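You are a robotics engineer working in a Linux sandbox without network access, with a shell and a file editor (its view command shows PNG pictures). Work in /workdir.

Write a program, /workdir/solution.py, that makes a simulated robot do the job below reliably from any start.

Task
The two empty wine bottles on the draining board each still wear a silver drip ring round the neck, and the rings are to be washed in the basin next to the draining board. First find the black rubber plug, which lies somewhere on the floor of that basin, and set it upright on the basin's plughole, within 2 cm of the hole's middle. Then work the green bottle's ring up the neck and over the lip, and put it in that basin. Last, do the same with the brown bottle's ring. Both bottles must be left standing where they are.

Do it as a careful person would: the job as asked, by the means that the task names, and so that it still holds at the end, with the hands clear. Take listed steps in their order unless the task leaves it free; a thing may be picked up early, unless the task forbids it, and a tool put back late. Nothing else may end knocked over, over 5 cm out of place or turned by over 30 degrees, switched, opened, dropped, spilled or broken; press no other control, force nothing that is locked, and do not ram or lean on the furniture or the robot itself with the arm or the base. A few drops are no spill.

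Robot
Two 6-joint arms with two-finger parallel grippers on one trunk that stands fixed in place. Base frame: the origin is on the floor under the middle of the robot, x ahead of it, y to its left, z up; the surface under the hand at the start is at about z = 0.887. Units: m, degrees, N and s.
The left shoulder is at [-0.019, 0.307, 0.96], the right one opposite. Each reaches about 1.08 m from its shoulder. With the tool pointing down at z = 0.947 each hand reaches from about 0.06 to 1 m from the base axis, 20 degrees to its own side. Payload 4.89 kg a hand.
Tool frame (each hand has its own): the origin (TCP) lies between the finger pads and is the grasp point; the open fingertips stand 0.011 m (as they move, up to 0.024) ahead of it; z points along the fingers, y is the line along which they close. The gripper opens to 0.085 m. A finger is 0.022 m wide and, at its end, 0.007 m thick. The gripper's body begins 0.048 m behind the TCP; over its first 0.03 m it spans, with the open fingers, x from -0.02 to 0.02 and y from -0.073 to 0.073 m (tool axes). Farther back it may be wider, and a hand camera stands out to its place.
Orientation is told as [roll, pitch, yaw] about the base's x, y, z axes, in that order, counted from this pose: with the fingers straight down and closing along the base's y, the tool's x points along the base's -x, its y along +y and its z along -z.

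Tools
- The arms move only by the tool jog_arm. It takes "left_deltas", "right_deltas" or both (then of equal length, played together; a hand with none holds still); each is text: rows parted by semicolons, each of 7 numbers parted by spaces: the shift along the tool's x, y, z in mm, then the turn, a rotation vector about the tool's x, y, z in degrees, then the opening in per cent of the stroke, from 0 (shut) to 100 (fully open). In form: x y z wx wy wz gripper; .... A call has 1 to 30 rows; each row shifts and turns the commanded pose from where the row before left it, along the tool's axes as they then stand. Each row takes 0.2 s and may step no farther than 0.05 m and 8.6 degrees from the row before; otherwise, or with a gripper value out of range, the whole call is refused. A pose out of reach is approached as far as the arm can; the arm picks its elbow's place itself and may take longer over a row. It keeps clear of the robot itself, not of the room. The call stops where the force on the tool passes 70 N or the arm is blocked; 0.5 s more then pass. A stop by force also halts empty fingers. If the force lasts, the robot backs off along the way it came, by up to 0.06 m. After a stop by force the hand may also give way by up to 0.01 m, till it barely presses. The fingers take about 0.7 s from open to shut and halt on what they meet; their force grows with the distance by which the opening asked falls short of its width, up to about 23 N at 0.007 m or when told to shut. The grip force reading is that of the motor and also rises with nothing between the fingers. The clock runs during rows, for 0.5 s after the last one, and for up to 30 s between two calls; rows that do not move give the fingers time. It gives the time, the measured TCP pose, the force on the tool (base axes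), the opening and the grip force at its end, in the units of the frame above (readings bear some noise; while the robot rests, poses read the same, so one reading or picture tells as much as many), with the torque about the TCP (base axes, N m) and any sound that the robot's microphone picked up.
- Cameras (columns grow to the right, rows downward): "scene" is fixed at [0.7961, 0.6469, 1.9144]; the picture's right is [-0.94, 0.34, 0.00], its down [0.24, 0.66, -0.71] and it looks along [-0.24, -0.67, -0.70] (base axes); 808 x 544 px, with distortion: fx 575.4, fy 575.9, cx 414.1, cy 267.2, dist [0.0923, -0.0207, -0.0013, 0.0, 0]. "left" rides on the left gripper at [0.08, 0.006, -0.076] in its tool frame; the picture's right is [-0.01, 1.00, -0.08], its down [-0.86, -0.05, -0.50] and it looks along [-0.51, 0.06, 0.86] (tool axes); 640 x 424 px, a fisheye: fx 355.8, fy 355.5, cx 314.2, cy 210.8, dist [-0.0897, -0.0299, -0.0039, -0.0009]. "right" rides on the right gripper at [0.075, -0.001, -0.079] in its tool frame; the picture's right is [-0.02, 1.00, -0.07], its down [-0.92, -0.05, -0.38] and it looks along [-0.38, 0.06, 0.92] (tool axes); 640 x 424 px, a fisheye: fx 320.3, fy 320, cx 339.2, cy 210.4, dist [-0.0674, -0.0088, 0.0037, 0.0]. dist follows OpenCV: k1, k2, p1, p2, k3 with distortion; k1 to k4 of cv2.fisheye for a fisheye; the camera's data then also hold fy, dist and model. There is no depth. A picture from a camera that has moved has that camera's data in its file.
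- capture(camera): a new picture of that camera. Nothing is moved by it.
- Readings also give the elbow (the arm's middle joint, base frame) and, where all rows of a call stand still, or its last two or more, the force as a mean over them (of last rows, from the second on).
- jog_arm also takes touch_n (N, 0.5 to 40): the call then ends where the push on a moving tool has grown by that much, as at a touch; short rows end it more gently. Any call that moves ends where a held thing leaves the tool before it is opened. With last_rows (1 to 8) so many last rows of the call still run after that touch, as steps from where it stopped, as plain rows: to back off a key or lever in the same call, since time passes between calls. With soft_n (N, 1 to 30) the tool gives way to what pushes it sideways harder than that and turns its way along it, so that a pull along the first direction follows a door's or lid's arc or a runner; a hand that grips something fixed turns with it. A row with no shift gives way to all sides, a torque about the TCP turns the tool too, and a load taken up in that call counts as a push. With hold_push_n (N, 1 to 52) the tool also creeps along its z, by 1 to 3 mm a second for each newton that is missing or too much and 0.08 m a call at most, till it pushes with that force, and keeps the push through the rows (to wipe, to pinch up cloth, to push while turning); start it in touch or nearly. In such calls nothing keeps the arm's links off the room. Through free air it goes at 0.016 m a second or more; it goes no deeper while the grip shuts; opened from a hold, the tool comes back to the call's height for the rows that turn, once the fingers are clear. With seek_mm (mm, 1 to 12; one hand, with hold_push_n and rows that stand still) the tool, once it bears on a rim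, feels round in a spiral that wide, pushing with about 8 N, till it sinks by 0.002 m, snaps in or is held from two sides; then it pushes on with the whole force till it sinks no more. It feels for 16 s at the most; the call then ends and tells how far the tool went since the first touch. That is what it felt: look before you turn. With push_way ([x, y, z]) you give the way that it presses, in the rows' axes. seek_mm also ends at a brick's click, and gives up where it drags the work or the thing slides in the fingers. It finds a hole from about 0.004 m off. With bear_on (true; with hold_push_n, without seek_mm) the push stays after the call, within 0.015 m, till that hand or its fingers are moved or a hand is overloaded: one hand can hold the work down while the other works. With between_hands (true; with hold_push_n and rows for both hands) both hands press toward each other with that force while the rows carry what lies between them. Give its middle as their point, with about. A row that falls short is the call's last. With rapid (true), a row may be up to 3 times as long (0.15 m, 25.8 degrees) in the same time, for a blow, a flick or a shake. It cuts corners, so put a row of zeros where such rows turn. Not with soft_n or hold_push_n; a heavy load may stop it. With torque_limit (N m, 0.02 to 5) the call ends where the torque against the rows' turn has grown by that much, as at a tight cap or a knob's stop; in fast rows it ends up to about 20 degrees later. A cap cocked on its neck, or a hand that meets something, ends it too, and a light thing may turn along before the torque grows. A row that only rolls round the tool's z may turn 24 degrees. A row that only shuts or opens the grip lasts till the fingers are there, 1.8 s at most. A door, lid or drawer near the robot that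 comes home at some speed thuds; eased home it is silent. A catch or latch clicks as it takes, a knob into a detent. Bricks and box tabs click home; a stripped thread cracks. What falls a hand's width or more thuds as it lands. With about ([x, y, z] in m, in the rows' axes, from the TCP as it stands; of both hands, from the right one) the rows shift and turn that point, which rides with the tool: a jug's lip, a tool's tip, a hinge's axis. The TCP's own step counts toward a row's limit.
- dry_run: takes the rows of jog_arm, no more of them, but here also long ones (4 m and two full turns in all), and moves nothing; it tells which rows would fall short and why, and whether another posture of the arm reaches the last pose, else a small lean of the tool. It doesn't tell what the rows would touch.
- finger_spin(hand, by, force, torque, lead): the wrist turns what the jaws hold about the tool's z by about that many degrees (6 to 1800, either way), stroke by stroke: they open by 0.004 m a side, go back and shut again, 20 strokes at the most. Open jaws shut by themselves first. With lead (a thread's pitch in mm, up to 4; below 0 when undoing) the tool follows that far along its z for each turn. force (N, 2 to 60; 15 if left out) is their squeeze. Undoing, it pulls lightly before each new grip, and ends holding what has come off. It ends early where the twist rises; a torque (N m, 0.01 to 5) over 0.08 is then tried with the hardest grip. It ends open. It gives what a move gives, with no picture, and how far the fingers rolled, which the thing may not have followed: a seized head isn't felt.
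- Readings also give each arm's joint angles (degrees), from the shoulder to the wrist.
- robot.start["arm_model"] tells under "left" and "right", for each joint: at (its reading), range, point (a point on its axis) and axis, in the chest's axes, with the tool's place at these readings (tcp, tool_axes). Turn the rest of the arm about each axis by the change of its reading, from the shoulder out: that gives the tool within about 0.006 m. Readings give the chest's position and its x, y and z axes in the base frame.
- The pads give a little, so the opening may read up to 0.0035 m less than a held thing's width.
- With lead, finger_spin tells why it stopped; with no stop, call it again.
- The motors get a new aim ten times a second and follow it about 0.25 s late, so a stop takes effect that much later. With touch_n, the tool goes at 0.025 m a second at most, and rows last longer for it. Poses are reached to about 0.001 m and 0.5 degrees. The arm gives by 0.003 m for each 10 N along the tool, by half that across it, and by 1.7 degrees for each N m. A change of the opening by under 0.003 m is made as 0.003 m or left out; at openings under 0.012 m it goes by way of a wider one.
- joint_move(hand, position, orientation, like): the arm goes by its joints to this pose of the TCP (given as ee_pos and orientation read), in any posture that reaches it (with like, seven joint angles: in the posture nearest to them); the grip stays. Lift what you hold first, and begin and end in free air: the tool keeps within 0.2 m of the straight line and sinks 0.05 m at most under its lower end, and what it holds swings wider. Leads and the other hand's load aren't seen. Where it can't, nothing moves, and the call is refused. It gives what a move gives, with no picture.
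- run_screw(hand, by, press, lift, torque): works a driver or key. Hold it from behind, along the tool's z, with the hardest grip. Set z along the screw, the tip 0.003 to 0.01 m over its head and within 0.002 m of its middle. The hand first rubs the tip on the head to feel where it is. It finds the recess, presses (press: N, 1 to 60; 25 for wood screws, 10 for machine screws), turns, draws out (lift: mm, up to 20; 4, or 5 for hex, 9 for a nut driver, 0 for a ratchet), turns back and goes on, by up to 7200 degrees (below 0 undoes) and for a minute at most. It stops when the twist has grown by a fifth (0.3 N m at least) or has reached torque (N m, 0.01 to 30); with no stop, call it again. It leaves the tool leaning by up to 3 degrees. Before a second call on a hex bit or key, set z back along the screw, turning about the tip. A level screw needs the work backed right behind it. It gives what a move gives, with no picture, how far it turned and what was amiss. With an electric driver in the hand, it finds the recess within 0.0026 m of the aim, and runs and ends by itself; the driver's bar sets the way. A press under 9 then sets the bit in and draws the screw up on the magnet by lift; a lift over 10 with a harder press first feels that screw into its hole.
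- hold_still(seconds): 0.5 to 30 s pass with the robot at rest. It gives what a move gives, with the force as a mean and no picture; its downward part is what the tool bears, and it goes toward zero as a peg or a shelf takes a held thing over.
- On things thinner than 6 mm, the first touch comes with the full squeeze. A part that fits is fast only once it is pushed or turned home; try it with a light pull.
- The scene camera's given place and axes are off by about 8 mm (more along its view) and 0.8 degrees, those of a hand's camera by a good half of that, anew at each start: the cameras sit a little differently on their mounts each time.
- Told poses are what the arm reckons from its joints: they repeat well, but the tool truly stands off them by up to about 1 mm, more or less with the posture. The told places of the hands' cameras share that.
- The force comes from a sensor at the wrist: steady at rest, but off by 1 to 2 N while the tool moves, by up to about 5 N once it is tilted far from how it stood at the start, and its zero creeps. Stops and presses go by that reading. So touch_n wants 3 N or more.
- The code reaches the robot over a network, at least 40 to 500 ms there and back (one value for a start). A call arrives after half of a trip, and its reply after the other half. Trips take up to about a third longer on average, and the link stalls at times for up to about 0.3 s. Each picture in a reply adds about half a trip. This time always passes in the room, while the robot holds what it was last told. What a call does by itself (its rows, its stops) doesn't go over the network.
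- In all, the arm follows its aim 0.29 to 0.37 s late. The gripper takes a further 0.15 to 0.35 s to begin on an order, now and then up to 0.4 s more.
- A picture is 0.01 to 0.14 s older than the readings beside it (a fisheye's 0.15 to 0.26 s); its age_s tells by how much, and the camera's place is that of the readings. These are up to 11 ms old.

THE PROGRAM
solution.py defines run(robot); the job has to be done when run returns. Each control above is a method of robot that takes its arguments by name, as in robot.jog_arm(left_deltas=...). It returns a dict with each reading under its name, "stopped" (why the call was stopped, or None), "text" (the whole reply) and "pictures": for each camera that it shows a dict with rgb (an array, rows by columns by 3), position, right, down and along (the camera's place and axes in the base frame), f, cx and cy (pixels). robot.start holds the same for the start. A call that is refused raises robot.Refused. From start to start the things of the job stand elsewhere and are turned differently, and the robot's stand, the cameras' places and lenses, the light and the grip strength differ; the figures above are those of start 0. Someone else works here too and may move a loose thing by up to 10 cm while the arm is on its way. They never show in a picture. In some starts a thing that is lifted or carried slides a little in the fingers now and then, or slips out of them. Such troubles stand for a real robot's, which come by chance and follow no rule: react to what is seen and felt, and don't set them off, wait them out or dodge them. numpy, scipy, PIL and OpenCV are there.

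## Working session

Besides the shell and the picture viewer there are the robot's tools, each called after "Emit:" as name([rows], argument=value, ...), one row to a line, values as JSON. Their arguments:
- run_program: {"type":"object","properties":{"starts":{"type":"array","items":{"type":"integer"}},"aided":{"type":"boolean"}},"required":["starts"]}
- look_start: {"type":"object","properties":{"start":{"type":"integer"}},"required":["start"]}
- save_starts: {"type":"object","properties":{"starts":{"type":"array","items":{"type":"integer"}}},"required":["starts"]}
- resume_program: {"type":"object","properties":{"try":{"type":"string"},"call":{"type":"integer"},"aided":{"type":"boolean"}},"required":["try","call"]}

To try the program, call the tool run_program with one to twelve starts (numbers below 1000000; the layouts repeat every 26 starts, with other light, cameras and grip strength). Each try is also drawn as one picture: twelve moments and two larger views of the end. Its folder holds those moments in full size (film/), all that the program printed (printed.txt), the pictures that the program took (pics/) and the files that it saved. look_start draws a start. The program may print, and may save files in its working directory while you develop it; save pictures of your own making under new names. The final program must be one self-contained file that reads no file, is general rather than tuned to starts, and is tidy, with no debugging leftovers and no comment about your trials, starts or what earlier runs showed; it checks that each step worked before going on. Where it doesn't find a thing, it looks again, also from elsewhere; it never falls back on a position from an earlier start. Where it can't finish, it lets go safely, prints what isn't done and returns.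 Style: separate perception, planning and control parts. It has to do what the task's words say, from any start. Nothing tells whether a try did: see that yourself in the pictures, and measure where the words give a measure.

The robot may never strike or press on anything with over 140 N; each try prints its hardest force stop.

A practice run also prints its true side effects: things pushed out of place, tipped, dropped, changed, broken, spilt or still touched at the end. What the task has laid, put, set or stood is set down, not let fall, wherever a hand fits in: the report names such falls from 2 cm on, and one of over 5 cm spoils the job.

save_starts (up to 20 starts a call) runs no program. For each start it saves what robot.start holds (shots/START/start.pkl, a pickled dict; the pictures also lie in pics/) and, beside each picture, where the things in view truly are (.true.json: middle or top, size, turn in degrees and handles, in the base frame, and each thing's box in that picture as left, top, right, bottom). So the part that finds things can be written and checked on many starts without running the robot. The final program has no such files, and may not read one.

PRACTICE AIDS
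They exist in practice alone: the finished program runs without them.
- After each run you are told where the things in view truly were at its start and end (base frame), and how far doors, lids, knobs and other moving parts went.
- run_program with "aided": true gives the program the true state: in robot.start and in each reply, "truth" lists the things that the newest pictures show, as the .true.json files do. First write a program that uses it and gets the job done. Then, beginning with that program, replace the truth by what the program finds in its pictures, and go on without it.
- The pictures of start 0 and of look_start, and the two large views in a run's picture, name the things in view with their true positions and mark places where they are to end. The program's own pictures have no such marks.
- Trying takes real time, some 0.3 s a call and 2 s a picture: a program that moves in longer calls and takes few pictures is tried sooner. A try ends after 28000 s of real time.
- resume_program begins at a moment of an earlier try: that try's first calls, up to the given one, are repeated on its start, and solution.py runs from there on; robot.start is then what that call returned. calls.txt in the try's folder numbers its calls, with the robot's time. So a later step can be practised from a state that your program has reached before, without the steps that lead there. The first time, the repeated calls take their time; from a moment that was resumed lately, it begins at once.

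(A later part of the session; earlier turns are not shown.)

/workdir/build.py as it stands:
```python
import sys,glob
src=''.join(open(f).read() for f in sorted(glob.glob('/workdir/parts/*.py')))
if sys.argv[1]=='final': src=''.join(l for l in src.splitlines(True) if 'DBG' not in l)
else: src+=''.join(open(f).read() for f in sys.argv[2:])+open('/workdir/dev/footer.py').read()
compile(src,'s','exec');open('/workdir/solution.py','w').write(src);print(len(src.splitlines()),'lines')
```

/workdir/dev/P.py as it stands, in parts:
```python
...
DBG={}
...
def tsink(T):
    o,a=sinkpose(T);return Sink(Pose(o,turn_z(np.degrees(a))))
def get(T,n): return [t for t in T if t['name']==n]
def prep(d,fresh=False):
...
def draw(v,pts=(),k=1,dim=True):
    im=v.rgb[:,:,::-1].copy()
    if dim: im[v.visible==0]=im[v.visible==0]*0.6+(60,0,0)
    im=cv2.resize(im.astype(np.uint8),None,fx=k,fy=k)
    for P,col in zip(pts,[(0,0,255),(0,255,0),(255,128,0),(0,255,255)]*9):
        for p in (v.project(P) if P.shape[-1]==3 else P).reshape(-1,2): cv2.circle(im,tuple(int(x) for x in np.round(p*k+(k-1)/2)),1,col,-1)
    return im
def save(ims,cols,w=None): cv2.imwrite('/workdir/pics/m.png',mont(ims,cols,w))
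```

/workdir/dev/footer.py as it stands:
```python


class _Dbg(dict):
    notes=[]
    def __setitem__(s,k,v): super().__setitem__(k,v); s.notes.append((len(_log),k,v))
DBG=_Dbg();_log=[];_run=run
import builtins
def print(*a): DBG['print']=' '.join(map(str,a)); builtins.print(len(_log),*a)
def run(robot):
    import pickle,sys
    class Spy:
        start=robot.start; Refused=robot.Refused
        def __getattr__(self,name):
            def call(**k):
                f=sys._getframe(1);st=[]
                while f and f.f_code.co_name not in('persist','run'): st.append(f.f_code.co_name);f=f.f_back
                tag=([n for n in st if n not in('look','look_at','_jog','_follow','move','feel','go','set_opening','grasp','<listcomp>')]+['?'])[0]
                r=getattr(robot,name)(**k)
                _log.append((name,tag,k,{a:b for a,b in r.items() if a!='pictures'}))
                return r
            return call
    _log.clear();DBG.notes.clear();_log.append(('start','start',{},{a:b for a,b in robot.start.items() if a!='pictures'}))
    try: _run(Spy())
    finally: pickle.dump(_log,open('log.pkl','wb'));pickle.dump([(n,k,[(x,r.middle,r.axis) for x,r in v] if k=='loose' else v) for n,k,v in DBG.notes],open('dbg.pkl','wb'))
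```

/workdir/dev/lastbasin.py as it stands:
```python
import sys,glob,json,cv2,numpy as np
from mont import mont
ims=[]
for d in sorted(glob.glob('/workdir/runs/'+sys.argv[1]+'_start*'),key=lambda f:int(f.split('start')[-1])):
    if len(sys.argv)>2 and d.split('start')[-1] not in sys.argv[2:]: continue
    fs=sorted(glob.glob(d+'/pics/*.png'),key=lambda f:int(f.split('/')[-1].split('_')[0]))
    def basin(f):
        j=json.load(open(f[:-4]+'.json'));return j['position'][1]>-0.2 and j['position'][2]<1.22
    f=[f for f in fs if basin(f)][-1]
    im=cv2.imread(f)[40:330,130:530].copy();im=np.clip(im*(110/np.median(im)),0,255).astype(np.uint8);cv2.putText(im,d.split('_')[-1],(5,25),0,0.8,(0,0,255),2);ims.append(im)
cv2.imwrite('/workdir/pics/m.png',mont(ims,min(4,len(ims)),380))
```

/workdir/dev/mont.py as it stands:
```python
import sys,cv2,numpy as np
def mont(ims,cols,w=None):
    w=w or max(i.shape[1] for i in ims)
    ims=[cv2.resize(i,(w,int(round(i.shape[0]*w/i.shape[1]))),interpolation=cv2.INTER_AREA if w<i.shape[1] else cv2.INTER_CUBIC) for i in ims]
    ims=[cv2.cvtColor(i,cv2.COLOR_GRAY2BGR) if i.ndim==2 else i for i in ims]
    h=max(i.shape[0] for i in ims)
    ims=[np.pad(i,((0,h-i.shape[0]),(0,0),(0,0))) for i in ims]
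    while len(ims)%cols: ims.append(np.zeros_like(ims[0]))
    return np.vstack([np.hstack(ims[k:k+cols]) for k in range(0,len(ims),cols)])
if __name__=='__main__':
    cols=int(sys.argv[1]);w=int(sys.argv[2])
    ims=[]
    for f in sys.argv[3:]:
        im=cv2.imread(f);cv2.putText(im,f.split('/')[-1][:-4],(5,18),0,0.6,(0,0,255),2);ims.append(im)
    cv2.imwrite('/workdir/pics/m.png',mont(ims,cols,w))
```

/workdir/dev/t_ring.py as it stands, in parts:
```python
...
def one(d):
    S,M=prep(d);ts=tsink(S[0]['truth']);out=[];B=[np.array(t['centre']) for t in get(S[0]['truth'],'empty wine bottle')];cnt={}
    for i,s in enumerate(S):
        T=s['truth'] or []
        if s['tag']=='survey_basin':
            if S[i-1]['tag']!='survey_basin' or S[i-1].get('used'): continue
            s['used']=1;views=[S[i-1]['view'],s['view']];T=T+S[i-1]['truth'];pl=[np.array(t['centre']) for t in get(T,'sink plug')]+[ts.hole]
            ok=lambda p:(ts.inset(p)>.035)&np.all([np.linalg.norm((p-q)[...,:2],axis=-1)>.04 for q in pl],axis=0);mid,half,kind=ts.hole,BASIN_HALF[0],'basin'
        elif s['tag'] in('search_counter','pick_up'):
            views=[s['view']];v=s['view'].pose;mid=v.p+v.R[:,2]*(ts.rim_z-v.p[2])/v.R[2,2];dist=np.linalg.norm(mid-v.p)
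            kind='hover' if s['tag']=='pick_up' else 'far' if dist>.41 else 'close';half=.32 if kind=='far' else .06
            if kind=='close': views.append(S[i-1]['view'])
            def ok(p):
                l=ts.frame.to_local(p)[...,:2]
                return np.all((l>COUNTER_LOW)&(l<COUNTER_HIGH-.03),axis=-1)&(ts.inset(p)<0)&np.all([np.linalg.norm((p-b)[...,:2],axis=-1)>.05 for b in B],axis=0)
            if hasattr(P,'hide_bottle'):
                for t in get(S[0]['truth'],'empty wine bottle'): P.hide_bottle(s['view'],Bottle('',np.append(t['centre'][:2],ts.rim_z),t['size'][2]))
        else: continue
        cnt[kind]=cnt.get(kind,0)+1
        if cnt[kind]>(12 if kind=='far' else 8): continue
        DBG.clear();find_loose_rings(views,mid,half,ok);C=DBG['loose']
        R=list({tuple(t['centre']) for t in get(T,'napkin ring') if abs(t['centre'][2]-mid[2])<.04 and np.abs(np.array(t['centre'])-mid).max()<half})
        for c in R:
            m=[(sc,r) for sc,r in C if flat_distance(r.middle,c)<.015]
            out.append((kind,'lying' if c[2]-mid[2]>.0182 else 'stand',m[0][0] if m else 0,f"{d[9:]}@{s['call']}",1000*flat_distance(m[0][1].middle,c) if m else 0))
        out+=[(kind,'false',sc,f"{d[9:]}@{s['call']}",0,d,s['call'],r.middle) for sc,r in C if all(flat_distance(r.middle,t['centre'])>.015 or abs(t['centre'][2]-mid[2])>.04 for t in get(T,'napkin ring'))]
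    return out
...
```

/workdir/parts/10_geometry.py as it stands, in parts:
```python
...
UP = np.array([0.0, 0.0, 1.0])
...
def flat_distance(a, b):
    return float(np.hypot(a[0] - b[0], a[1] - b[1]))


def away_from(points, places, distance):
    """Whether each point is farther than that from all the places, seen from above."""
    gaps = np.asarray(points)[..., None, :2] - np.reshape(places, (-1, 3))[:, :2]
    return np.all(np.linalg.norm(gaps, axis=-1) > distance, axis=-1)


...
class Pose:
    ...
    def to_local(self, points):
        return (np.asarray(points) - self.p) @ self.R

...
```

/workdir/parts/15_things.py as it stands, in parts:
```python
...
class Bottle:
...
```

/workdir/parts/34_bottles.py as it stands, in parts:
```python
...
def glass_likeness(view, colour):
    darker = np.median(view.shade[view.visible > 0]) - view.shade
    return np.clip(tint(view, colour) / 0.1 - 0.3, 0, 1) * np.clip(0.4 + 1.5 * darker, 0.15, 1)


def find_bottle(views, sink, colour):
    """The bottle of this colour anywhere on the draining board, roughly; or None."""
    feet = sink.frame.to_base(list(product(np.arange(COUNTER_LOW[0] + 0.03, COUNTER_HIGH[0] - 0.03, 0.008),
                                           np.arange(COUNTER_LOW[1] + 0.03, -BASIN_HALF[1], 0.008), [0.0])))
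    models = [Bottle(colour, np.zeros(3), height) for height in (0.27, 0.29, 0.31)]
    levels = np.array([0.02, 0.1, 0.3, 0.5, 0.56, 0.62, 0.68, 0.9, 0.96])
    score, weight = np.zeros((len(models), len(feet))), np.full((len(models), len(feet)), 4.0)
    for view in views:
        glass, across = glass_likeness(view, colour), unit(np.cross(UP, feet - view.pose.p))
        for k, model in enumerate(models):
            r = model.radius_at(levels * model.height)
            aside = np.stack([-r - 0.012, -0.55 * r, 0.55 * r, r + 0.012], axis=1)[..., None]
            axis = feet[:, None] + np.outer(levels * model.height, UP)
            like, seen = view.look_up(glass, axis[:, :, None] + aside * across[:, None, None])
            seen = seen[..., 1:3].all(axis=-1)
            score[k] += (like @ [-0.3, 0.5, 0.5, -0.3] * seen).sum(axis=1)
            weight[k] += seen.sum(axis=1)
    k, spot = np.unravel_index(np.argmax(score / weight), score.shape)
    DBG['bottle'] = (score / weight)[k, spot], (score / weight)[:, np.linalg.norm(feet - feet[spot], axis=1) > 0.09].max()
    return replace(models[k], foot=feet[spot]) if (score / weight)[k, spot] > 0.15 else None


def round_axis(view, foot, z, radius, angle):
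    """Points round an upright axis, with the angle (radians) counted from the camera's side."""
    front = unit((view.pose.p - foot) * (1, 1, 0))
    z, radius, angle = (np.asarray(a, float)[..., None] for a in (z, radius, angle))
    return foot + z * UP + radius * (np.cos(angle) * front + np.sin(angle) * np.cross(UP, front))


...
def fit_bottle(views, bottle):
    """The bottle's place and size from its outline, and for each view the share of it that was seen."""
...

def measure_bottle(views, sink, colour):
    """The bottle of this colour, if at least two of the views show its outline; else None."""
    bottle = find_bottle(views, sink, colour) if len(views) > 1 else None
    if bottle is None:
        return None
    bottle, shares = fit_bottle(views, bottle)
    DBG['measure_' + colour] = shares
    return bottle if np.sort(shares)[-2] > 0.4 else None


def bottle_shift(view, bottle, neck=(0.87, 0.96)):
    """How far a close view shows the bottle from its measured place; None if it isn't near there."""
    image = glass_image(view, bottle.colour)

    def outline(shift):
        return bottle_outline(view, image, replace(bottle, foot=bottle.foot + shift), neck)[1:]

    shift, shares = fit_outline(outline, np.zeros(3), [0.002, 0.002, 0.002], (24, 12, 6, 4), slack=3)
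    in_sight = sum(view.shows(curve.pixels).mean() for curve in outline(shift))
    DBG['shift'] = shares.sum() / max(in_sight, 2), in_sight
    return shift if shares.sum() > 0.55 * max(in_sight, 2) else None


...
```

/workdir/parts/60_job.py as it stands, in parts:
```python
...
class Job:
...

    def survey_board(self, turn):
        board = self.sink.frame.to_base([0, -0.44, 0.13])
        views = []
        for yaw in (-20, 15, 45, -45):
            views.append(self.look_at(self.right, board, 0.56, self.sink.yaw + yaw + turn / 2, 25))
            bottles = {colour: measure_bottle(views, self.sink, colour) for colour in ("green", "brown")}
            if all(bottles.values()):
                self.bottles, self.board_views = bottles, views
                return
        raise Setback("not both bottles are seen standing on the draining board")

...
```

```bash
cd /workdir/dev; cat > t_bot2.py <<'E'
from P import *
import inspect
src=open('/workdir/parts/34_bottles.py').read().replace("    k, spot = np.unravel_index","    DBG['map']=(score/weight).max(axis=0),feet\n    k, spot = np.unravel_index");exec(src)
ims=[]
for d in sys.argv[1:]:
    S,M=prep(d);sink=tsink(S[0]['truth']);V=[s for s in S if s['tag']=='survey_board'][:2]
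    B=[np.array(t['centre']) for t in get(S[0]['truth'],'empty wine bottle')];pts=[]
    for c in('green','brown'):
        b=find_bottle([s['view'] for s in V],sink,c);m,feet=DBG['map']
        at=[m[np.linalg.norm((feet-x)[:,:2],axis=1)<.02].max() for x in B];far=away_from(feet,B,.09);j=np.argmax(m*far)
        print(d,c,'at bottles',np.round(at,2).tolist(),'else',round(m[j],2),np.round(100*sink.frame.to_local(feet[j])),'err',round(1000*min(flat_distance(b.foot,x) for x in B)))
        pts+=[np.linspace(b.foot,b.top,30),np.linspace(feet[j],feet[j]+.29*UP,30)]
    ims+=[draw(s['view'],pts,dim=False) for s in V]
    if len(sys.argv)==2: ims+=[(255*glass_likeness(s['view'],c)).astype(np.uint8) for c in('green','brown') for s in V]
save(ims[:6],2,560)
E
python t_bot2.py 013_start23
```

```text
013_start23 green at bottles [0.58, 0.0] else 0.17 [-27. -36.   0.] err 8
013_start23 brown at bottles [0.0, 0.45] else 0.41 [ 25. -65.   0.] err 16
```

View /workdir/pics/m.png

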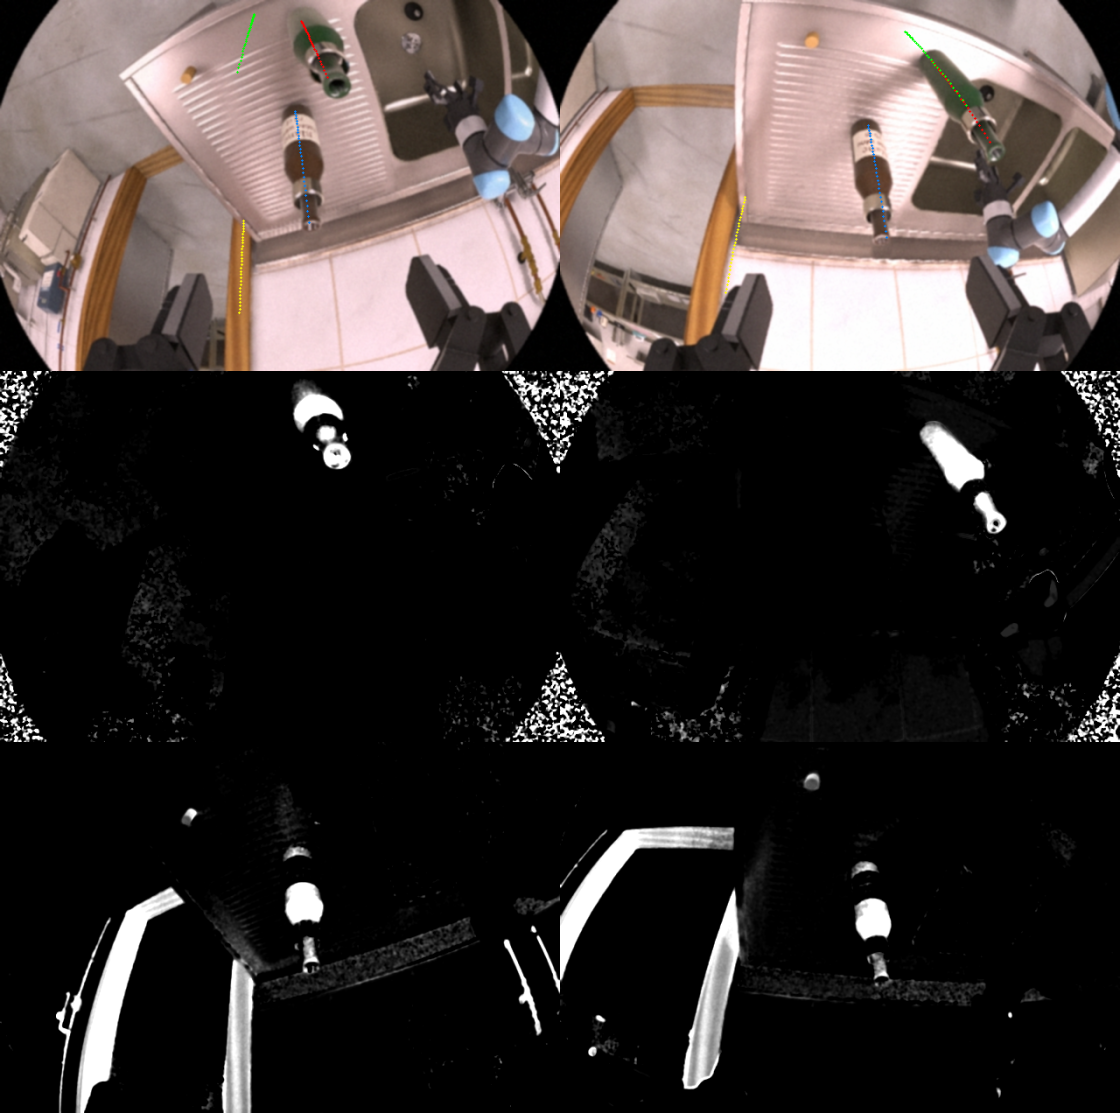

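```bash
cd /workdir/dev; cat > t_bot3.py <<'E'
from P import *
src=open('/workdir/parts/34_bottles.py').read().replace("    k, spot = np.unravel_index","    DBG['map']=(score/weight),feet\n    k, spot = np.unravel_index");exec(src)
rows=[]
for d in sorted(sum((glob.glob(f'/workdir/runs/{p}_start*') for p in('008','009','013')),[])):
    d=d.split('/')[-1]
    S,M=prep(d);sink=tsink(S[0]['truth']);V=[s['view'] for s in S if s['tag']=='survey_board'][:2]
    for c in('green','brown'):
        b=find_bottle(V,sink,c);m,feet=DBG['map'];far=away_from(feet,[b.foot],.09);k,j=np.unravel_index(np.argmax(m*far),m.shape)
        if m[k,j]<.5*m.max(): continue
        f1,s1=fit_bottle(V,b);f2,s2=fit_bottle(V,Bottle(c,feet[j],(.27,.29,.31)[k]))
        rows.append((s2.min(),f'{d} {c} score {m.max():.2f} {m[k,j]:.2f} shares {s1.round(2).tolist()} {s2.round(2).tolist()} at {np.round(100*sink.frame.to_local(feet[j])[:2])}'))
print(len(rows))
for r in sorted(rows,reverse=True)[:14]: print(r[1])
E
time python t_bot3.py
```

```text
32
009_start31 brown score 0.46 0.44 shares [0.55, 0.05] [0.78, 0.87] at [ 26. -36.]
013_start44 brown score 0.51 0.34 shares [0.67, 0.57] [0.5, 0.52] at [ -7. -66.]
008_start10 brown score 0.59 0.48 shares [0.71, 1.0] [0.45, 0.69] at [ 28. -42.]
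009_start28 brown score 0.68 0.34 shares [0.76, 0.89] [0.48, 0.42] at [  5. -42.]
008_start11 brown score 0.62 0.32 shares [0.77, 0.92] [0.5, 0.4] at [ 23. -65.]
008_start8 brown score 0.63 0.37 shares [0.95, 0.84] [0.52, 0.37] at [ 23. -66.]
008_start0 brown score 0.47 0.40 shares [0.65, 0.54] [0.41, 0.33] at [ 21. -65.]
008_start4 brown score 0.76 0.46 shares [0.81, 0.87] [0.36, 0.32] at [  9. -66.]
008_start7 brown score 0.52 0.45 shares [0.77, 0.97] [0.5, 0.31] at [ 21. -65.]
009_start32 brown score 0.68 0.38 shares [0.91, 0.82] [0.33, 0.28] at [ 25. -66.]
008_start14 brown score 0.69 0.39 shares [0.7, 0.94] [0.28, 0.35] at [ 25. -66.]
009_start37 brown score 0.67 0.40 shares [0.76, 0.88] [0.44, 0.28] at [ 23. -65.]
013_start48 brown score 0.74 0.37 shares [0.89, 0.92] [0.47, 0.25] at [ 24. -65.]
009_start33 brown score 0.60 0.38 shares [0.74, 0.85] [0.4, 0.23] at [ 24. -65.]
real	1m3.483s
user	1m2.381s
sys	0m0.484s
```

```bash
cd /workdir; python - <<'E'
p='parts/34_bottles.py';s=open(p).read()
s=s.replace('''def find_bottle(views, sink, colour):
    """The bottle of this colour anywhere on the draining board, roughly; or None."""
''','''def bottle_candidates(views, sink, colour):
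    """(likeness, bottle) for the places on the draining board that look most like a bottle of this colour."""
''')
a=s.index("    k, spot = np.unravel_index");b=s.index("def round_axis")
s=s[:a]+'''    likeness = score / weight
    least = max(0.15, 0.5 * likeness.max())
    for _ in range(3):
        k, spot = np.unravel_index(np.argmax(likeness), likeness.shape)
        if likeness[k, spot] > least:
            yield likeness[k, spot], replace(models[k], foot=feet[spot])
        likeness = likeness * away_from(feet, [feet[spot]], 0.09)


'''+s[b:]
a=s.index("def measure_bottle");b=s.index("def bottle_shift")
s=s[:a]+'''def measure_bottle(views, sink, colour):
    """The bottle of this colour, if two views show its outline and no other place comes close; else None."""
    fits = [(likeness, *fit_bottle(views, rough)) for likeness, rough in bottle_candidates(views, sink, colour)]
    if not fits:
        return None
    merits = np.array([likeness * shares.mean() for likeness, _, shares in fits])
    _, bottle, shares = fits[np.argmax(merits)]
    rival = np.max(merits * away_from([fit[1].foot for fit in fits], [bottle.foot], 0.04))
    DBG['measure_' + colour] = shares; DBG['bottle'] = merits.max(), rival
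    return bottle if np.sort(shares)[-2] > 0.4 and merits.max() > max(1.3 * rival, 0.18) else None


'''+s[b:]
open(p,'w').write(s)
p='parts/60_job.py';s=open(p).read()
s=s.replace('''self.sink.yaw + yaw + turn / 2, 25))
            bottles =''','''self.sink.yaw + yaw + turn / 2, 25))
            if len(views) < 2:
                continue
            bottles =''')
open(p,'w').write(s)
E
grep -n "find_bottle" parts/*.py; cd dev; cat > t_bot4.py <<'E'
from P import *
from multiprocessing import Pool
def one(d):
    d=d.split('/')[-1];rows=[]
    S,M=prep(d);sink=tsink(S[0]['truth']);groups=[]
    for j,s in enumerate(S):
        if s['tag']=='survey_board':
            if S[j-1]['tag']!='survey_board' or len(groups[-1])==4: groups.append([])
            groups[-1].append(s)
    for G in groups[:5]:
        B=[np.array(t['centre']) for t in get(S[0]['truth'],'empty wine bottle')]
        for n in range(2,len(G)+1):
            for c in('green','brown'):
                b=measure_bottle([s['view'] for s in G[:n]],sink,c)
                rows.append((d,G[0]['call'],n,len(G),c,round(DBG['bottle'][0],2),round(DBG['bottle'][1],2),round(np.sort(DBG['measure_'+c])[-2],2),b and round(1000*min(flat_distance(b.foot,x) for x in B),1)))
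    return rows
R=sum(Pool(2).map(one,sorted(sum((glob.glob(f'/workdir/runs/{p}_start*') for p in sys.argv[1:]),[]))),[])
f=lambda r:' '.join(map(str,r))
print(len(R));print('none',*[f(r) for r in R if r[-1] is None],sep='\n')
ok=[r for r in R if r[-1] is not None]
for nm,key in(('err',lambda r:-r[-1]),('low merit',lambda r:r[5]),('high rival',lambda r:-r[6]),('ratio',lambda r:-r[6]/r[5])): print(nm,*[f(r) for r in sorted(ok,key=key)[:4]],sep='\n')
E
time OMP_NUM_THREADS=1 python t_bot4.py 008 009 011 013
```

```text
386
none
008_start0 6 2 3 green 0.27 0.0 0.38 None
008_start0 28 2 3 green 0.33 0.0 0.39 None
008_start4 6 2 3 green 0.29 0.0 0.34 None
009_start26 6 2 3 green 0.37 0.0 0.39 None
009_start30 26 2 2 green 0.3 0.0 0.36 None
009_start30 55 2 2 green 0.37 0.0 0.39 None
009_start30 84 2 2 green 0.33 0.0 0.32 None
013_start23 6 2 2 green 0.26 0.0 0.37 None
013_start23 26 2 2 green 0.24 0.0 0.39 None
013_start45 35 2 2 green 0.21 0.0 0.37 None
013_start47 6 2 3 green 0.31 0.0 0.38 None
013_start47 28 2 3 green 0.26 0.0 0.27 None
013_start47 51 2 3 green 0.32 0.0 0.35 None
err
008_start0 28 3 3 green 0.43 0.0 0.61 7.0
011_start90 6 2 2 brown 0.4 0.16 0.43 6.7
009_start32 6 2 2 green 0.53 0.0 0.7 6.1
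009_start32 55 2 2 green 0.56 0.0 0.7 6.1
low merit
013_start45 6 2 2 green 0.23 0.0 0.46 1.3
013_start49 34 2 3 green 0.26 0.0 0.42 3.0
008_start0 28 2 3 brown 0.27 0.14 0.53 1.6
009_start29 6 2 3 green 0.27 0.0 0.43 0.9
high rival
008_start10 85 2 2 brown 0.48 0.32 0.65 3.1
008_start10 55 2 2 brown 0.51 0.28 0.72 3.4
008_start10 6 2 2 brown 0.5 0.27 0.71 2.3
008_start10 26 2 2 brown 0.49 0.27 0.7 2.2
ratio
008_start10 85 2 2 brown 0.48 0.32 0.65 3.1
008_start10 26 2 2 brown 0.49 0.27 0.7 2.2
008_start10 55 2 2 brown 0.51 0.28 0.72 3.4
008_start10 6 2 2 brown 0.5 0.27 0.71 2.3
real	4m3.966s
user	7m12.184s
sys	0m13.231s
```

```bash
cd /workdir; python build.py final; awk 'length>120{print FNR}' solution.py; grep -n -i "dbg\|pickle\|open(\|truth" solution.py; cp solution.py dev/final_v2.py; python - <<'E'
import ast,re,builtins
src=open('/workdir/solution.py').read();t=ast.parse(src)
names={n.name for n in ast.walk(t) if isinstance(n,(ast.FunctionDef,ast.ClassDef))}|{n.id for n in ast.walk(t) if isinstance(n,ast.Name) and n.id.isupper()}
print('unused',[n for n in names if len(re.findall(r'\b'+n+r'\b',src))<2])
bound=names|set(dir(builtins))|{n.id for n in ast.walk(t) if isinstance(n,ast.Name) and isinstance(n.ctx,ast.Store)}|{n.arg for n in ast.walk(t) if isinstance(n,ast.arg)}|{(n.asname or n.name) for n in ast.walk(t) if isinstance(n,ast.alias)}
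print('unbound',{n.id for n in ast.walk(t) if isinstance(n,ast.Name)}-bound)
E
```

```text
1529 lines
unused []
unbound {'trouble'}
```

Emit:
run_program(starts=[1040,1041,1042,1043,1044,1045,1046,1047,1048,1049,1050,1051])

```text
start 1040: the program ran to its end; ended at 213 s after 90 calls; force stops 0; side effects: none; picture: runs/014_start1040/film.png
truly, at the start (base frame, m): sink plug middle [0.62, -0.041, 0.661], turned 50.0 degrees; right sink bowl plughole top [0.747, 0.015, 0.647], turned -94.0 degrees; napkin ring middle [0.525, -0.224, 1.115], turned 180.0 degrees; right sink bowl middle [0.747, 0.015, 0.761], turned -94.0 degrees; napkin ring middle [0.517, -0.522, 1.115], turned 172.0 degrees; empty wine bottle middle [0.525, -0.224, 1.031], turned 180.0 degrees; empty wine bottle middle [0.517, -0.522, 1.031], turned 172.0 degrees
truly, at the end (base frame, m): sink plug middle [0.745, 0.016, 0.667], turned 46.0 degrees; right sink bowl plughole top [0.747, 0.015, 0.647], turned -94.0 degrees; napkin ring middle [0.833, 0.053, 0.661], turned -60.0 degrees; right sink bowl middle [0.747, 0.015, 0.761], turned -94.0 degrees; napkin ring middle [0.636, 0.051, 0.661], turned 98.0 degrees; empty wine bottle middle [0.525, -0.224, 1.031], turned 180.0 degrees; empty wine bottle middle [0.517, -0.522, 1.031], turned 172.0 degrees; wine cork middle [0.45, -0.49, 0.908], turned -60.0 degrees
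truly, parts that move: mixer spout turns from -45 (shut) to 45 (open) degrees: 19 at the start, 19 to 19 on the way, 19 at the end; mixer lever turns from 0 (shut) to 28 (open) degrees: -0 at the start, -0 to -0 on the way, -0 at the end; mixer head turns from -60 (shut) to 60 (open) degrees: -60 at the start, -60 to -60 on the way, -60 at the end
Done: the plug is on and both rings are in the basin.

start 1041: the program ran to its end; ended at 193 s after 87 calls; force stops 0; side effects: none; picture: runs/014_start1041/film.png
truly, at the start (base frame, m): sink plug middle [0.76, 0.134, 0.652], turned -96.0 degrees; right sink bowl plughole top [0.793, 0.075, 0.637], turned -84.0 degrees; napkin ring middle [0.768, -0.28, 1.117], turned 153.0 degrees; right sink bowl middle [0.793, 0.075, 0.751], turned -84.0 degrees; napkin ring middle [0.923, -0.403, 1.117], turned 103.0 degrees; empty wine bottle middle [0.768, -0.28, 1.029], turned 153.0 degrees; empty wine bottle middle [0.923, -0.403, 1.029], turned 103.0 degrees
truly, at the end (base frame, m): sink plug middle [0.792, 0.076, 0.658], turned -96.0 degrees; right sink bowl plughole top [0.793, 0.075, 0.637], turned -84.0 degrees; napkin ring middle [0.664, -0.005, 0.653], turned 19.0 degrees; right sink bowl middle [0.793, 0.075, 0.751], turned -84.0 degrees; napkin ring middle [0.64, 0.152, 0.653], turned -98.0 degrees; empty wine bottle middle [0.768, -0.28, 1.029], turned 153.0 degrees; empty wine bottle middle [0.923, -0.403, 1.029], turned 103.0 degrees
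truly, parts that move: mixer spout turns from -45 (shut) to 45 (open) degrees: 19 at the start, 19 to 19 on the way, 19 at the end; mixer lever turns from 0 (shut) to 28 (open) degrees: -0 at the start, -0 to -0 on the way, -0 at the end; mixer head turns from -60 (shut) to 60 (open) degrees: -60 at the start, -60 to -60 on the way, -60 at the end; extractor switch turns from -10 (shut) to 10 (open) degrees: -10 at the start, -10 to -10 on the way, -10 at the end
Done: the plug is on and both rings are in the basin.

start 1042: the program ran to its end; ended at 202 s after 87 calls; force stops 0; side effects: none; picture: runs/014_start1042/film.png
truly, at the start (base frame, m): sink plug middle [0.718, 0.11, 0.671], turned 41.0 degrees; right sink bowl plughole top [0.775, 0.16, 0.656], turned -83.0 degrees; napkin ring middle [0.815, -0.176, 1.117], turned 130.0 degrees; right sink bowl middle [0.775, 0.16, 0.77], turned -83.0 degrees; napkin ring middle [0.971, -0.219, 1.117], turned 141.0 degrees; empty wine bottle middle [0.815, -0.176, 1.032], turned 130.0 degrees; empty wine bottle middle [0.971, -0.219, 1.032], turned 141.0 degrees
truly, at the end (base frame, m): sink plug middle [0.775, 0.161, 0.678], turned 37.0 degrees; right sink bowl plughole top [0.775, 0.16, 0.656], turned -83.0 degrees; napkin ring middle [0.647, 0.1, 0.672], turned -3.0 degrees; right sink bowl middle [0.775, 0.16, 0.77], turned -83.0 degrees; napkin ring middle [0.638, 0.19, 0.672], turned -83.0 degrees; empty wine bottle middle [0.815, -0.176, 1.032], turned 130.0 degrees; empty wine bottle middle [0.972, -0.219, 1.032], turned 141.0 degrees
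truly, parts that move: mixer spout turns from -45 (shut) to 45 (open) degrees: 19 at the start, 19 to 19 on the way, 19 at the end; mixer lever turns from 0 (shut) to 28 (open) degrees: -0 at the start, -0 to -0 on the way, -0 at the end; mixer head turns from -60 (shut) to 60 (open) degrees: -60 at the start, -60 to -60 on the way, -60 at the end; extractor switch turns from -10 (shut) to 10 (open) degrees: -10 at the start, -10 to -10 on the way, -10 at the end
Done: the plug is on and both rings are in the basin.

start 1043: the program ran to its end; ended at 235 s after 102 calls; force stops 0; side effects: none; picture: runs/014_start1043/film.png
truly, at the start (base frame, m): sink plug middle [0.703, -0.11, 0.666], turned -137.0 degrees; right sink bowl plughole top [0.776, -0.057, 0.652], turned -95.0 degrees; napkin ring middle [0.564, -0.375, 1.114], turned -115.0 degrees; right sink bowl middle [0.776, -0.057, 0.766], turned -95.0 degrees; napkin ring middle [0.725, -0.613, 1.114], turned 159.0 degrees; empty wine bottle middle [0.564, -0.375, 1.034], turned -115.0 degrees; empty wine bottle middle [0.725, -0.613, 1.034], turned 159.0 degrees
truly, at the end (base frame, m): sink plug middle [0.776, -0.057, 0.673], turned -130.0 degrees; right sink bowl plughole top [0.776, -0.057, 0.652], turned -95.0 degrees; napkin ring middle [0.708, -0.122, 0.666], turned 135.0 degrees; right sink bowl middle [0.776, -0.057, 0.766], turned -95.0 degrees; napkin ring middle [0.649, 0.045, 0.666], turned -15.0 degrees; empty wine bottle middle [0.564, -0.375, 1.034], turned -116.0 degrees; empty wine bottle middle [0.725, -0.613, 1.034], turned 159.0 degrees
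truly, parts that move: mixer spout turns from -45 (shut) to 45 (open) degrees: 19 at the start, 19 to 19 on the way, 19 at the end; mixer head turns from -60 (shut) to 60 (open) degrees: -60 at the start, -60 to -60 on the way, -60 at the end; mixer lever turns from 0 (shut) to 28 (open) degrees: -0 at the start, -0 to -0 on the way, -0 at the end; extractor switch turns from -10 (shut) to 10 (open) degrees: -10 at the start, -10 to -10 on the way, -10 at the end
Setback in setting the plug on the plughole: the fingers shut to 0 mm, so they don't hold the plug's knob
Done: the plug is on and both rings are in the basin.

start 1044: the program ran to its end; ended at 229 s after 95 calls; force stops 0; side effects: none; picture: runs/014_start1044/film.png
truly, at the start (base frame, m): sink plug middle [0.751, 0.217, 0.654], turned 71.0 degrees; right sink bowl plughole top [0.735, 0.108, 0.639], turned -86.0 degrees; napkin ring middle [0.556, -0.375, 1.134], turned -124.0 degrees; right sink bowl middle [0.735, 0.108, 0.753], turned -86.0 degrees; napkin ring middle [0.702, -0.426, 1.134], turned 86.0 degrees; empty wine bottle middle [0.556, -0.375, 1.036], turned -124.0 degrees; empty wine bottle middle [0.702, -0.426, 1.036], turned 86.0 degrees
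truly, at the end (base frame, m): sink plug middle [0.733, 0.11, 0.661], turned 128.0 degrees; right sink bowl plughole top [0.735, 0.108, 0.639], turned -86.0 degrees; napkin ring middle [0.656, 0.036, 0.655], turned 135.0 degrees; right sink bowl middle [0.735, 0.108, 0.753], turned -86.0 degrees; napkin ring middle [0.601, 0.172, 0.655], turned -117.0 degrees; empty wine bottle middle [0.556, -0.374, 1.036], turned -124.0 degrees; empty wine bottle middle [0.702, -0.425, 1.036], turned 86.0 degrees
truly, parts that move: mixer spout turns from -45 (shut) to 45 (open) degrees: 19 at the start, 19 to 19 on the way, 19 at the end; mixer lever turns from 0 (shut) to 28 (open) degrees: -0 at the start, -0 to -0 on the way, -0 at the end; mixer head turns from -60 (shut) to 60 (open) degrees: -60 at the start, -60 to -60 on the way, -60 at the end
Setback in setting the plug on the plughole: the plug isn't in sight
Done: the plug is on and both rings are in the basin.

start 1045: the program ran to its end; ended at 205 s after 88 calls; force stops 0; side effects: none; picture: runs/014_start1045/film.png
truly, at the start (base frame, m): sink plug middle [0.795, 0.06, 0.667], turned -84.0 degrees; right sink bowl plughole top [0.734, 0.007, 0.652], turned -88.0 degrees; napkin ring middle [0.847, -0.323, 1.125], turned -96.0 degrees; right sink bowl middle [0.734, 0.007, 0.766], turned -88.0 degrees; napkin ring middle [1.016, -0.34, 1.125], turned -45.0 degrees; empty wine bottle middle [0.847, -0.323, 1.037], turned -96.0 degrees; empty wine bottle middle [1.016, -0.34, 1.037], turned -45.0 degrees
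truly, at the end (base frame, m): sink plug middle [0.734, 0.008, 0.674], turned -84.0 degrees; right sink bowl plughole top [0.734, 0.007, 0.652], turned -88.0 degrees; napkin ring middle [0.674, -0.063, 0.668], turned 150.0 degrees; right sink bowl middle [0.734, 0.007, 0.766], turned -88.0 degrees; napkin ring middle [0.608, -0.009, 0.668], turned 131.0 degrees; empty wine bottle middle [0.847, -0.323, 1.037], turned -96.0 degrees; empty wine bottle middle [1.016, -0.34, 1.037], turned -45.0 degrees
truly, parts that move: mixer spout turns from -45 (shut) to 45 (open) degrees: 19 at the start, 19 to 19 on the way, 19 at the end; mixer lever turns from 0 (shut) to 28 (open) degrees: -0 at the start, -0 to -0 on the way, -0 at the end; mixer head turns from -60 (shut) to 60 (open) degrees: -60 at the start, -60 to -60 on the way, -60 at the end; extractor switch turns from -10 (shut) to 10 (open) degrees: -10 at the start, -10 to -10 on the way, -10 at the end
Done: the plug is on and both rings are in the basin.

start 1046: the program ran to its end; ended at 202 s after 88 calls; force stops 0; side effects: none; picture: runs/014_start1046/film.png
truly, at the start (base frame, m): sink plug middle [0.792, 0.072, 0.669], turned -118.0 degrees; right sink bowl plughole top [0.747, -0.037, 0.655], turned -95.0 degrees; napkin ring middle [0.772, -0.328, 1.112], turned -1.0 degrees; right sink bowl middle [0.747, -0.037, 0.769], turned -95.0 degrees; napkin ring middle [0.901, -0.414, 1.112], turned -30.0 degrees; empty wine bottle middle [0.772, -0.328, 1.03], turned -1.0 degrees; empty wine bottle middle [0.901, -0.414, 1.03], turned -30.0 degrees
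truly, at the end (base frame, m): sink plug middle [0.746, -0.036, 0.676], turned -66.0 degrees; right sink bowl plughole top [0.747, -0.037, 0.655], turned -95.0 degrees; napkin ring middle [0.679, -0.102, 0.67], turned -103.0 degrees; right sink bowl middle [0.747, -0.037, 0.769], turned -95.0 degrees; napkin ring middle [0.617, 0.069, 0.67], turned 103.0 degrees; empty wine bottle middle [0.773, -0.328, 1.03], turned -1.0 degrees; empty wine bottle middle [0.901, -0.415, 1.03], turned -30.0 degrees
truly, parts that move: mixer spout turns from -45 (shut) to 45 (open) degrees: 19 at the start, 19 to 19 on the way, 19 at the end; mixer lever turns from 0 (shut) to 28 (open) degrees: -0 at the start, -0 to -0 on the way, -0 at the end; mixer head turns from -60 (shut) to 60 (open) degrees: -60 at the start, -60 to -60 on the way, -60 at the end; extractor switch turns from -10 (shut) to 10 (open) degrees: -10 at the start, -10 to -10 on the way, -10 at the end
Done: the plug is on and both rings are in the basin.

start 1047: the program ran to its end; ended at 195 s after 90 calls; force stops 0; side effects: none; picture: runs/014_start1047/film.png
truly, at the start (base frame, m): sink plug middle [0.722, 0.07, 0.671], turned 66.0 degrees; right sink bowl plughole top [0.812, 0.027, 0.657], turned -87.0 degrees; napkin ring middle [0.757, -0.427, 1.118], turned 17.0 degrees; right sink bowl middle [0.812, 0.027, 0.771], turned -87.0 degrees; napkin ring middle [0.933, -0.485, 1.118], turned 116.0 degrees; empty wine bottle middle [0.757, -0.427, 1.036], turned 17.0 degrees; empty wine bottle middle [0.933, -0.485, 1.036], turned 116.0 degrees
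truly, at the end (base frame, m): sink plug middle [0.812, 0.028, 0.678], turned 58.0 degrees; right sink bowl plughole top [0.812, 0.027, 0.657], turned -87.0 degrees; right sink bowl middle [0.812, 0.027, 0.771], turned -87.0 degrees; napkin ring middle [0.677, 0.108, 0.671], turned -118.0 degrees; empty wine bottle middle [0.757, -0.427, 1.036], turned 17.0 degrees; empty wine bottle middle [0.933, -0.485, 1.036], turned 116.0 degrees
truly, parts that move: mixer spout turns from -45 (shut) to 45 (open) degrees: 19 at the start, 19 to 19 on the way, 19 at the end; mixer lever turns from 0 (shut) to 28 (open) degrees: -0 at the start, -0 to -0 on the way, -0 at the end; mixer head turns from -60 (shut) to 60 (open) degrees: -60 at the start, -60 to -60 on the way, -60 at the end; extractor switch turns from -10 (shut) to 10 (open) degrees: -10 at the start, -10 to -10 on the way, -10 at the end
Done: the plug is on and both rings are in the basin.

start 1048: the program ran to its end; ended at 181 s after 88 calls; force stops 0; side effects: none; picture: runs/014_start1048/film.png
truly, at the start (base frame, m): sink plug middle [0.65, -0.035, 0.657], turned 146.0 degrees; right sink bowl plughole top [0.788, 0.008, 0.642], turned -93.0 degrees; napkin ring middle [0.761, -0.323, 1.099], turned 85.0 degrees; right sink bowl middle [0.788, 0.008, 0.756], turned -93.0 degrees; napkin ring middle [0.918, -0.479, 1.099], turned 180.0 degrees; empty wine bottle middle [0.761, -0.323, 1.016], turned 85.0 degrees; empty wine bottle middle [0.918, -0.479, 1.016], turned 180.0 degrees
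truly, at the end (base frame, m): sink plug middle [0.788, 0.01, 0.664], turned 134.0 degrees; right sink bowl plughole top [0.788, 0.008, 0.642], turned -93.0 degrees; napkin ring middle [0.728, -0.054, 0.658], turned -33.0 degrees; right sink bowl middle [0.788, 0.008, 0.756], turned -93.0 degrees; napkin ring middle [0.658, 0.085, 0.658], turned -2.0 degrees; empty wine bottle middle [0.761, -0.323, 1.016], turned 85.0 degrees; empty wine bottle middle [0.918, -0.478, 1.016], turned 179.0 degrees
truly, parts that move: mixer spout turns from -45 (shut) to 45 (open) degrees: 19 at the start, 19 to 19 on the way, 19 at the end; mixer lever turns from 0 (shut) to 28 (open) degrees: -0 at the start, -0 to -0 on the way, -0 at the end; mixer head turns from -60 (shut) to 60 (open) degrees: -60 at the start, -60 to -60 on the way, -60 at the end; extractor switch turns from -10 (shut) to 10 (open) degrees: -10 at the start, -10 to -10 on the way, -10 at the end
Done: the plug is on and both rings are in the basin.

start 1049: the program ran to its end; ended at 187 s after 88 calls; force stops 0; side effects: none; picture: runs/014_start1049/film.png
truly, at the start (base frame, m): sink plug middle [0.713, 0.074, 0.658], turned -148.0 degrees; right sink bowl plughole top [0.789, -0.04, 0.643], turned -95.0 degrees; napkin ring middle [0.656, -0.384, 1.118], turned 87.0 degrees; right sink bowl middle [0.789, -0.04, 0.757], turned -95.0 degrees; napkin ring middle [0.801, -0.51, 1.118], turned 81.0 degrees; empty wine bottle middle [0.656, -0.384, 1.03], turned 87.0 degrees; empty wine bottle middle [0.801, -0.51, 1.03], turned 81.0 degrees
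truly, at the end (base frame, m): sink plug middle [0.788, -0.041, 0.665], turned -96.0 degrees; right sink bowl plughole top [0.789, -0.04, 0.643], turned -95.0 degrees; napkin ring middle [0.724, -0.099, 0.658], turned -28.0 degrees; right sink bowl middle [0.789, -0.04, 0.757], turned -95.0 degrees; napkin ring middle [0.661, 0.062, 0.658], turned -124.0 degrees; empty wine bottle middle [0.656, -0.385, 1.03], turned 87.0 degrees; empty wine bottle middle [0.801, -0.511, 1.03], turned 81.0 degrees
truly, parts that move: mixer spout turns from -45 (shut) to 45 (open) degrees: 19 at the start, 19 to 19 on the way, 19 at the end; mixer lever turns from 0 (shut) to 28 (open) degrees: -0 at the start, -0 to -0 on the way, -0 at the end; mixer head turns from -60 (shut) to 60 (open) degrees: -60 at the start, -60 to -60 on the way, -60 at the end
Done: the plug is on and both rings are in the basin.

start 1050: the program ran to its end; ended at 193 s after 88 calls; force stops 0; side effects: none; picture: runs/014_start1050/film.png
truly, at the start (base frame, m): sink plug middle [0.683, 0.075, 0.665], turned 36.0 degrees; right sink bowl plughole top [0.807, 0.092, 0.65], turned -87.0 degrees; napkin ring middle [0.806, -0.313, 1.14], turned 156.0 degrees; right sink bowl middle [0.807, 0.092, 0.764], turned -87.0 degrees; napkin ring middle [1.009, -0.339, 1.14], turned 94.0 degrees; empty wine bottle middle [0.806, -0.313, 1.047], turned 156.0 degrees; empty wine bottle middle [1.009, -0.339, 1.047], turned 94.0 degrees
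truly, at the end (base frame, m): sink plug middle [0.806, 0.093, 0.672], turned 36.0 degrees; right sink bowl plughole top [0.807, 0.092, 0.65], turned -87.0 degrees; napkin ring middle [0.676, 0.065, 0.666], turned 14.0 degrees; right sink bowl middle [0.807, 0.092, 0.764], turned -87.0 degrees; napkin ring middle [0.682, 0.151, 0.666], turned -124.0 degrees; empty wine bottle middle [0.806, -0.313, 1.047], turned 156.0 degrees; empty wine bottle middle [1.009, -0.339, 1.047], turned 94.0 degrees
truly, parts that move: mixer spout turns from -45 (shut) to 45 (open) degrees: 19 at the start, 19 to 19 on the way, 19 at the end; mixer lever turns from 0 (shut) to 28 (open) degrees: -0 at the start, -0 to -0 on the way, -0 at the end; mixer head turns from -60 (shut) to 60 (open) degrees: -60 at the start, -60 to -60 on the way, -60 at the end; extractor switch turns from -10 (shut) to 10 (open) degrees: -10 at the start, -10 to -10 on the way, -10 at the end
Done: the plug is on and both rings are in the basin.

start 1051: the program ran to its end; ended at 216 s after 99 calls; force stops 0; side effects: none; picture: runs/014_start1051/film.png
truly, at the start (base frame, m): sink plug middle [0.643, 0.28, 0.656], turned 54.0 degrees; right sink bowl plughole top [0.67, 0.153, 0.642], turned -85.0 degrees; napkin ring middle [0.586, -0.24, 1.127], turned 28.0 degrees; right sink bowl middle [0.67, 0.153, 0.756], turned -85.0 degrees; napkin ring middle [0.755, -0.318, 1.127], turned 156.0 degrees; empty wine bottle middle [0.586, -0.24, 1.034], turned 28.0 degrees; empty wine bottle middle [0.755, -0.318, 1.034], turned 156.0 degrees; wine cork middle [0.509, -0.402, 0.902], turned -124.0 degrees
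truly, at the end (base frame, m): sink plug middle [0.671, 0.155, 0.663], turned 74.0 degrees; right sink bowl plughole top [0.67, 0.153, 0.642], turned -85.0 degrees; napkin ring middle [0.616, 0.082, 0.658], turned -92.0 degrees; right sink bowl middle [0.67, 0.153, 0.756], turned -85.0 degrees; empty wine bottle middle [0.586, -0.24, 1.034], turned 28.0 degrees; empty wine bottle middle [0.755, -0.318, 1.034], turned 155.0 degrees
truly, parts that move: mixer spout turns from -45 (shut) to 45 (open) degrees: 19 at the start, 19 to 19 on the way, 19 at the end; mixer lever turns from 0 (shut) to 28 (open) degrees: -0 at the start, -0 to -0 on the way, -0 at the end; mixer head turns from -60 (shut) to 60 (open) degrees: -60 at the start, -60 to -60 on the way, -60 at the end; extractor switch turns from -10 (shut) to 10 (open) degrees: -10 at the start, -10 to -10 on the way, -10 at the end
Done: the plug is on and both rings are in the basin.
```

```bash
cd /workdir/dev; python lastbasin.py 014 1043 1044 1047 1051; python - <<'E'
import glob,cv2,numpy as np
from mont import mont
top=cv2.imread('/workdir/pics/m.png');ims=[]
for s,sel in ((1043,(2,4,5,7)),(1044,range(1,9))):
    fs=sorted(glob.glob(f'/workdir/runs/014_start{s}/pics/*left.png'),key=lambda f:int(f.split('/')[-1].split('_')[0]))
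    for f in [fs[k] for k in sel if k<len(fs)]:
        im=cv2.imread(f);cv2.putText(im,f'{s} '+f.split('/')[-1][:-4],(5,45),0,1.2,(0,0,255),2);ims.append(im)
cv2.imwrite('/workdir/pics/m.png',np.vstack([top,mont(ims,4,380)]))
E
```

```text
(no output)
```

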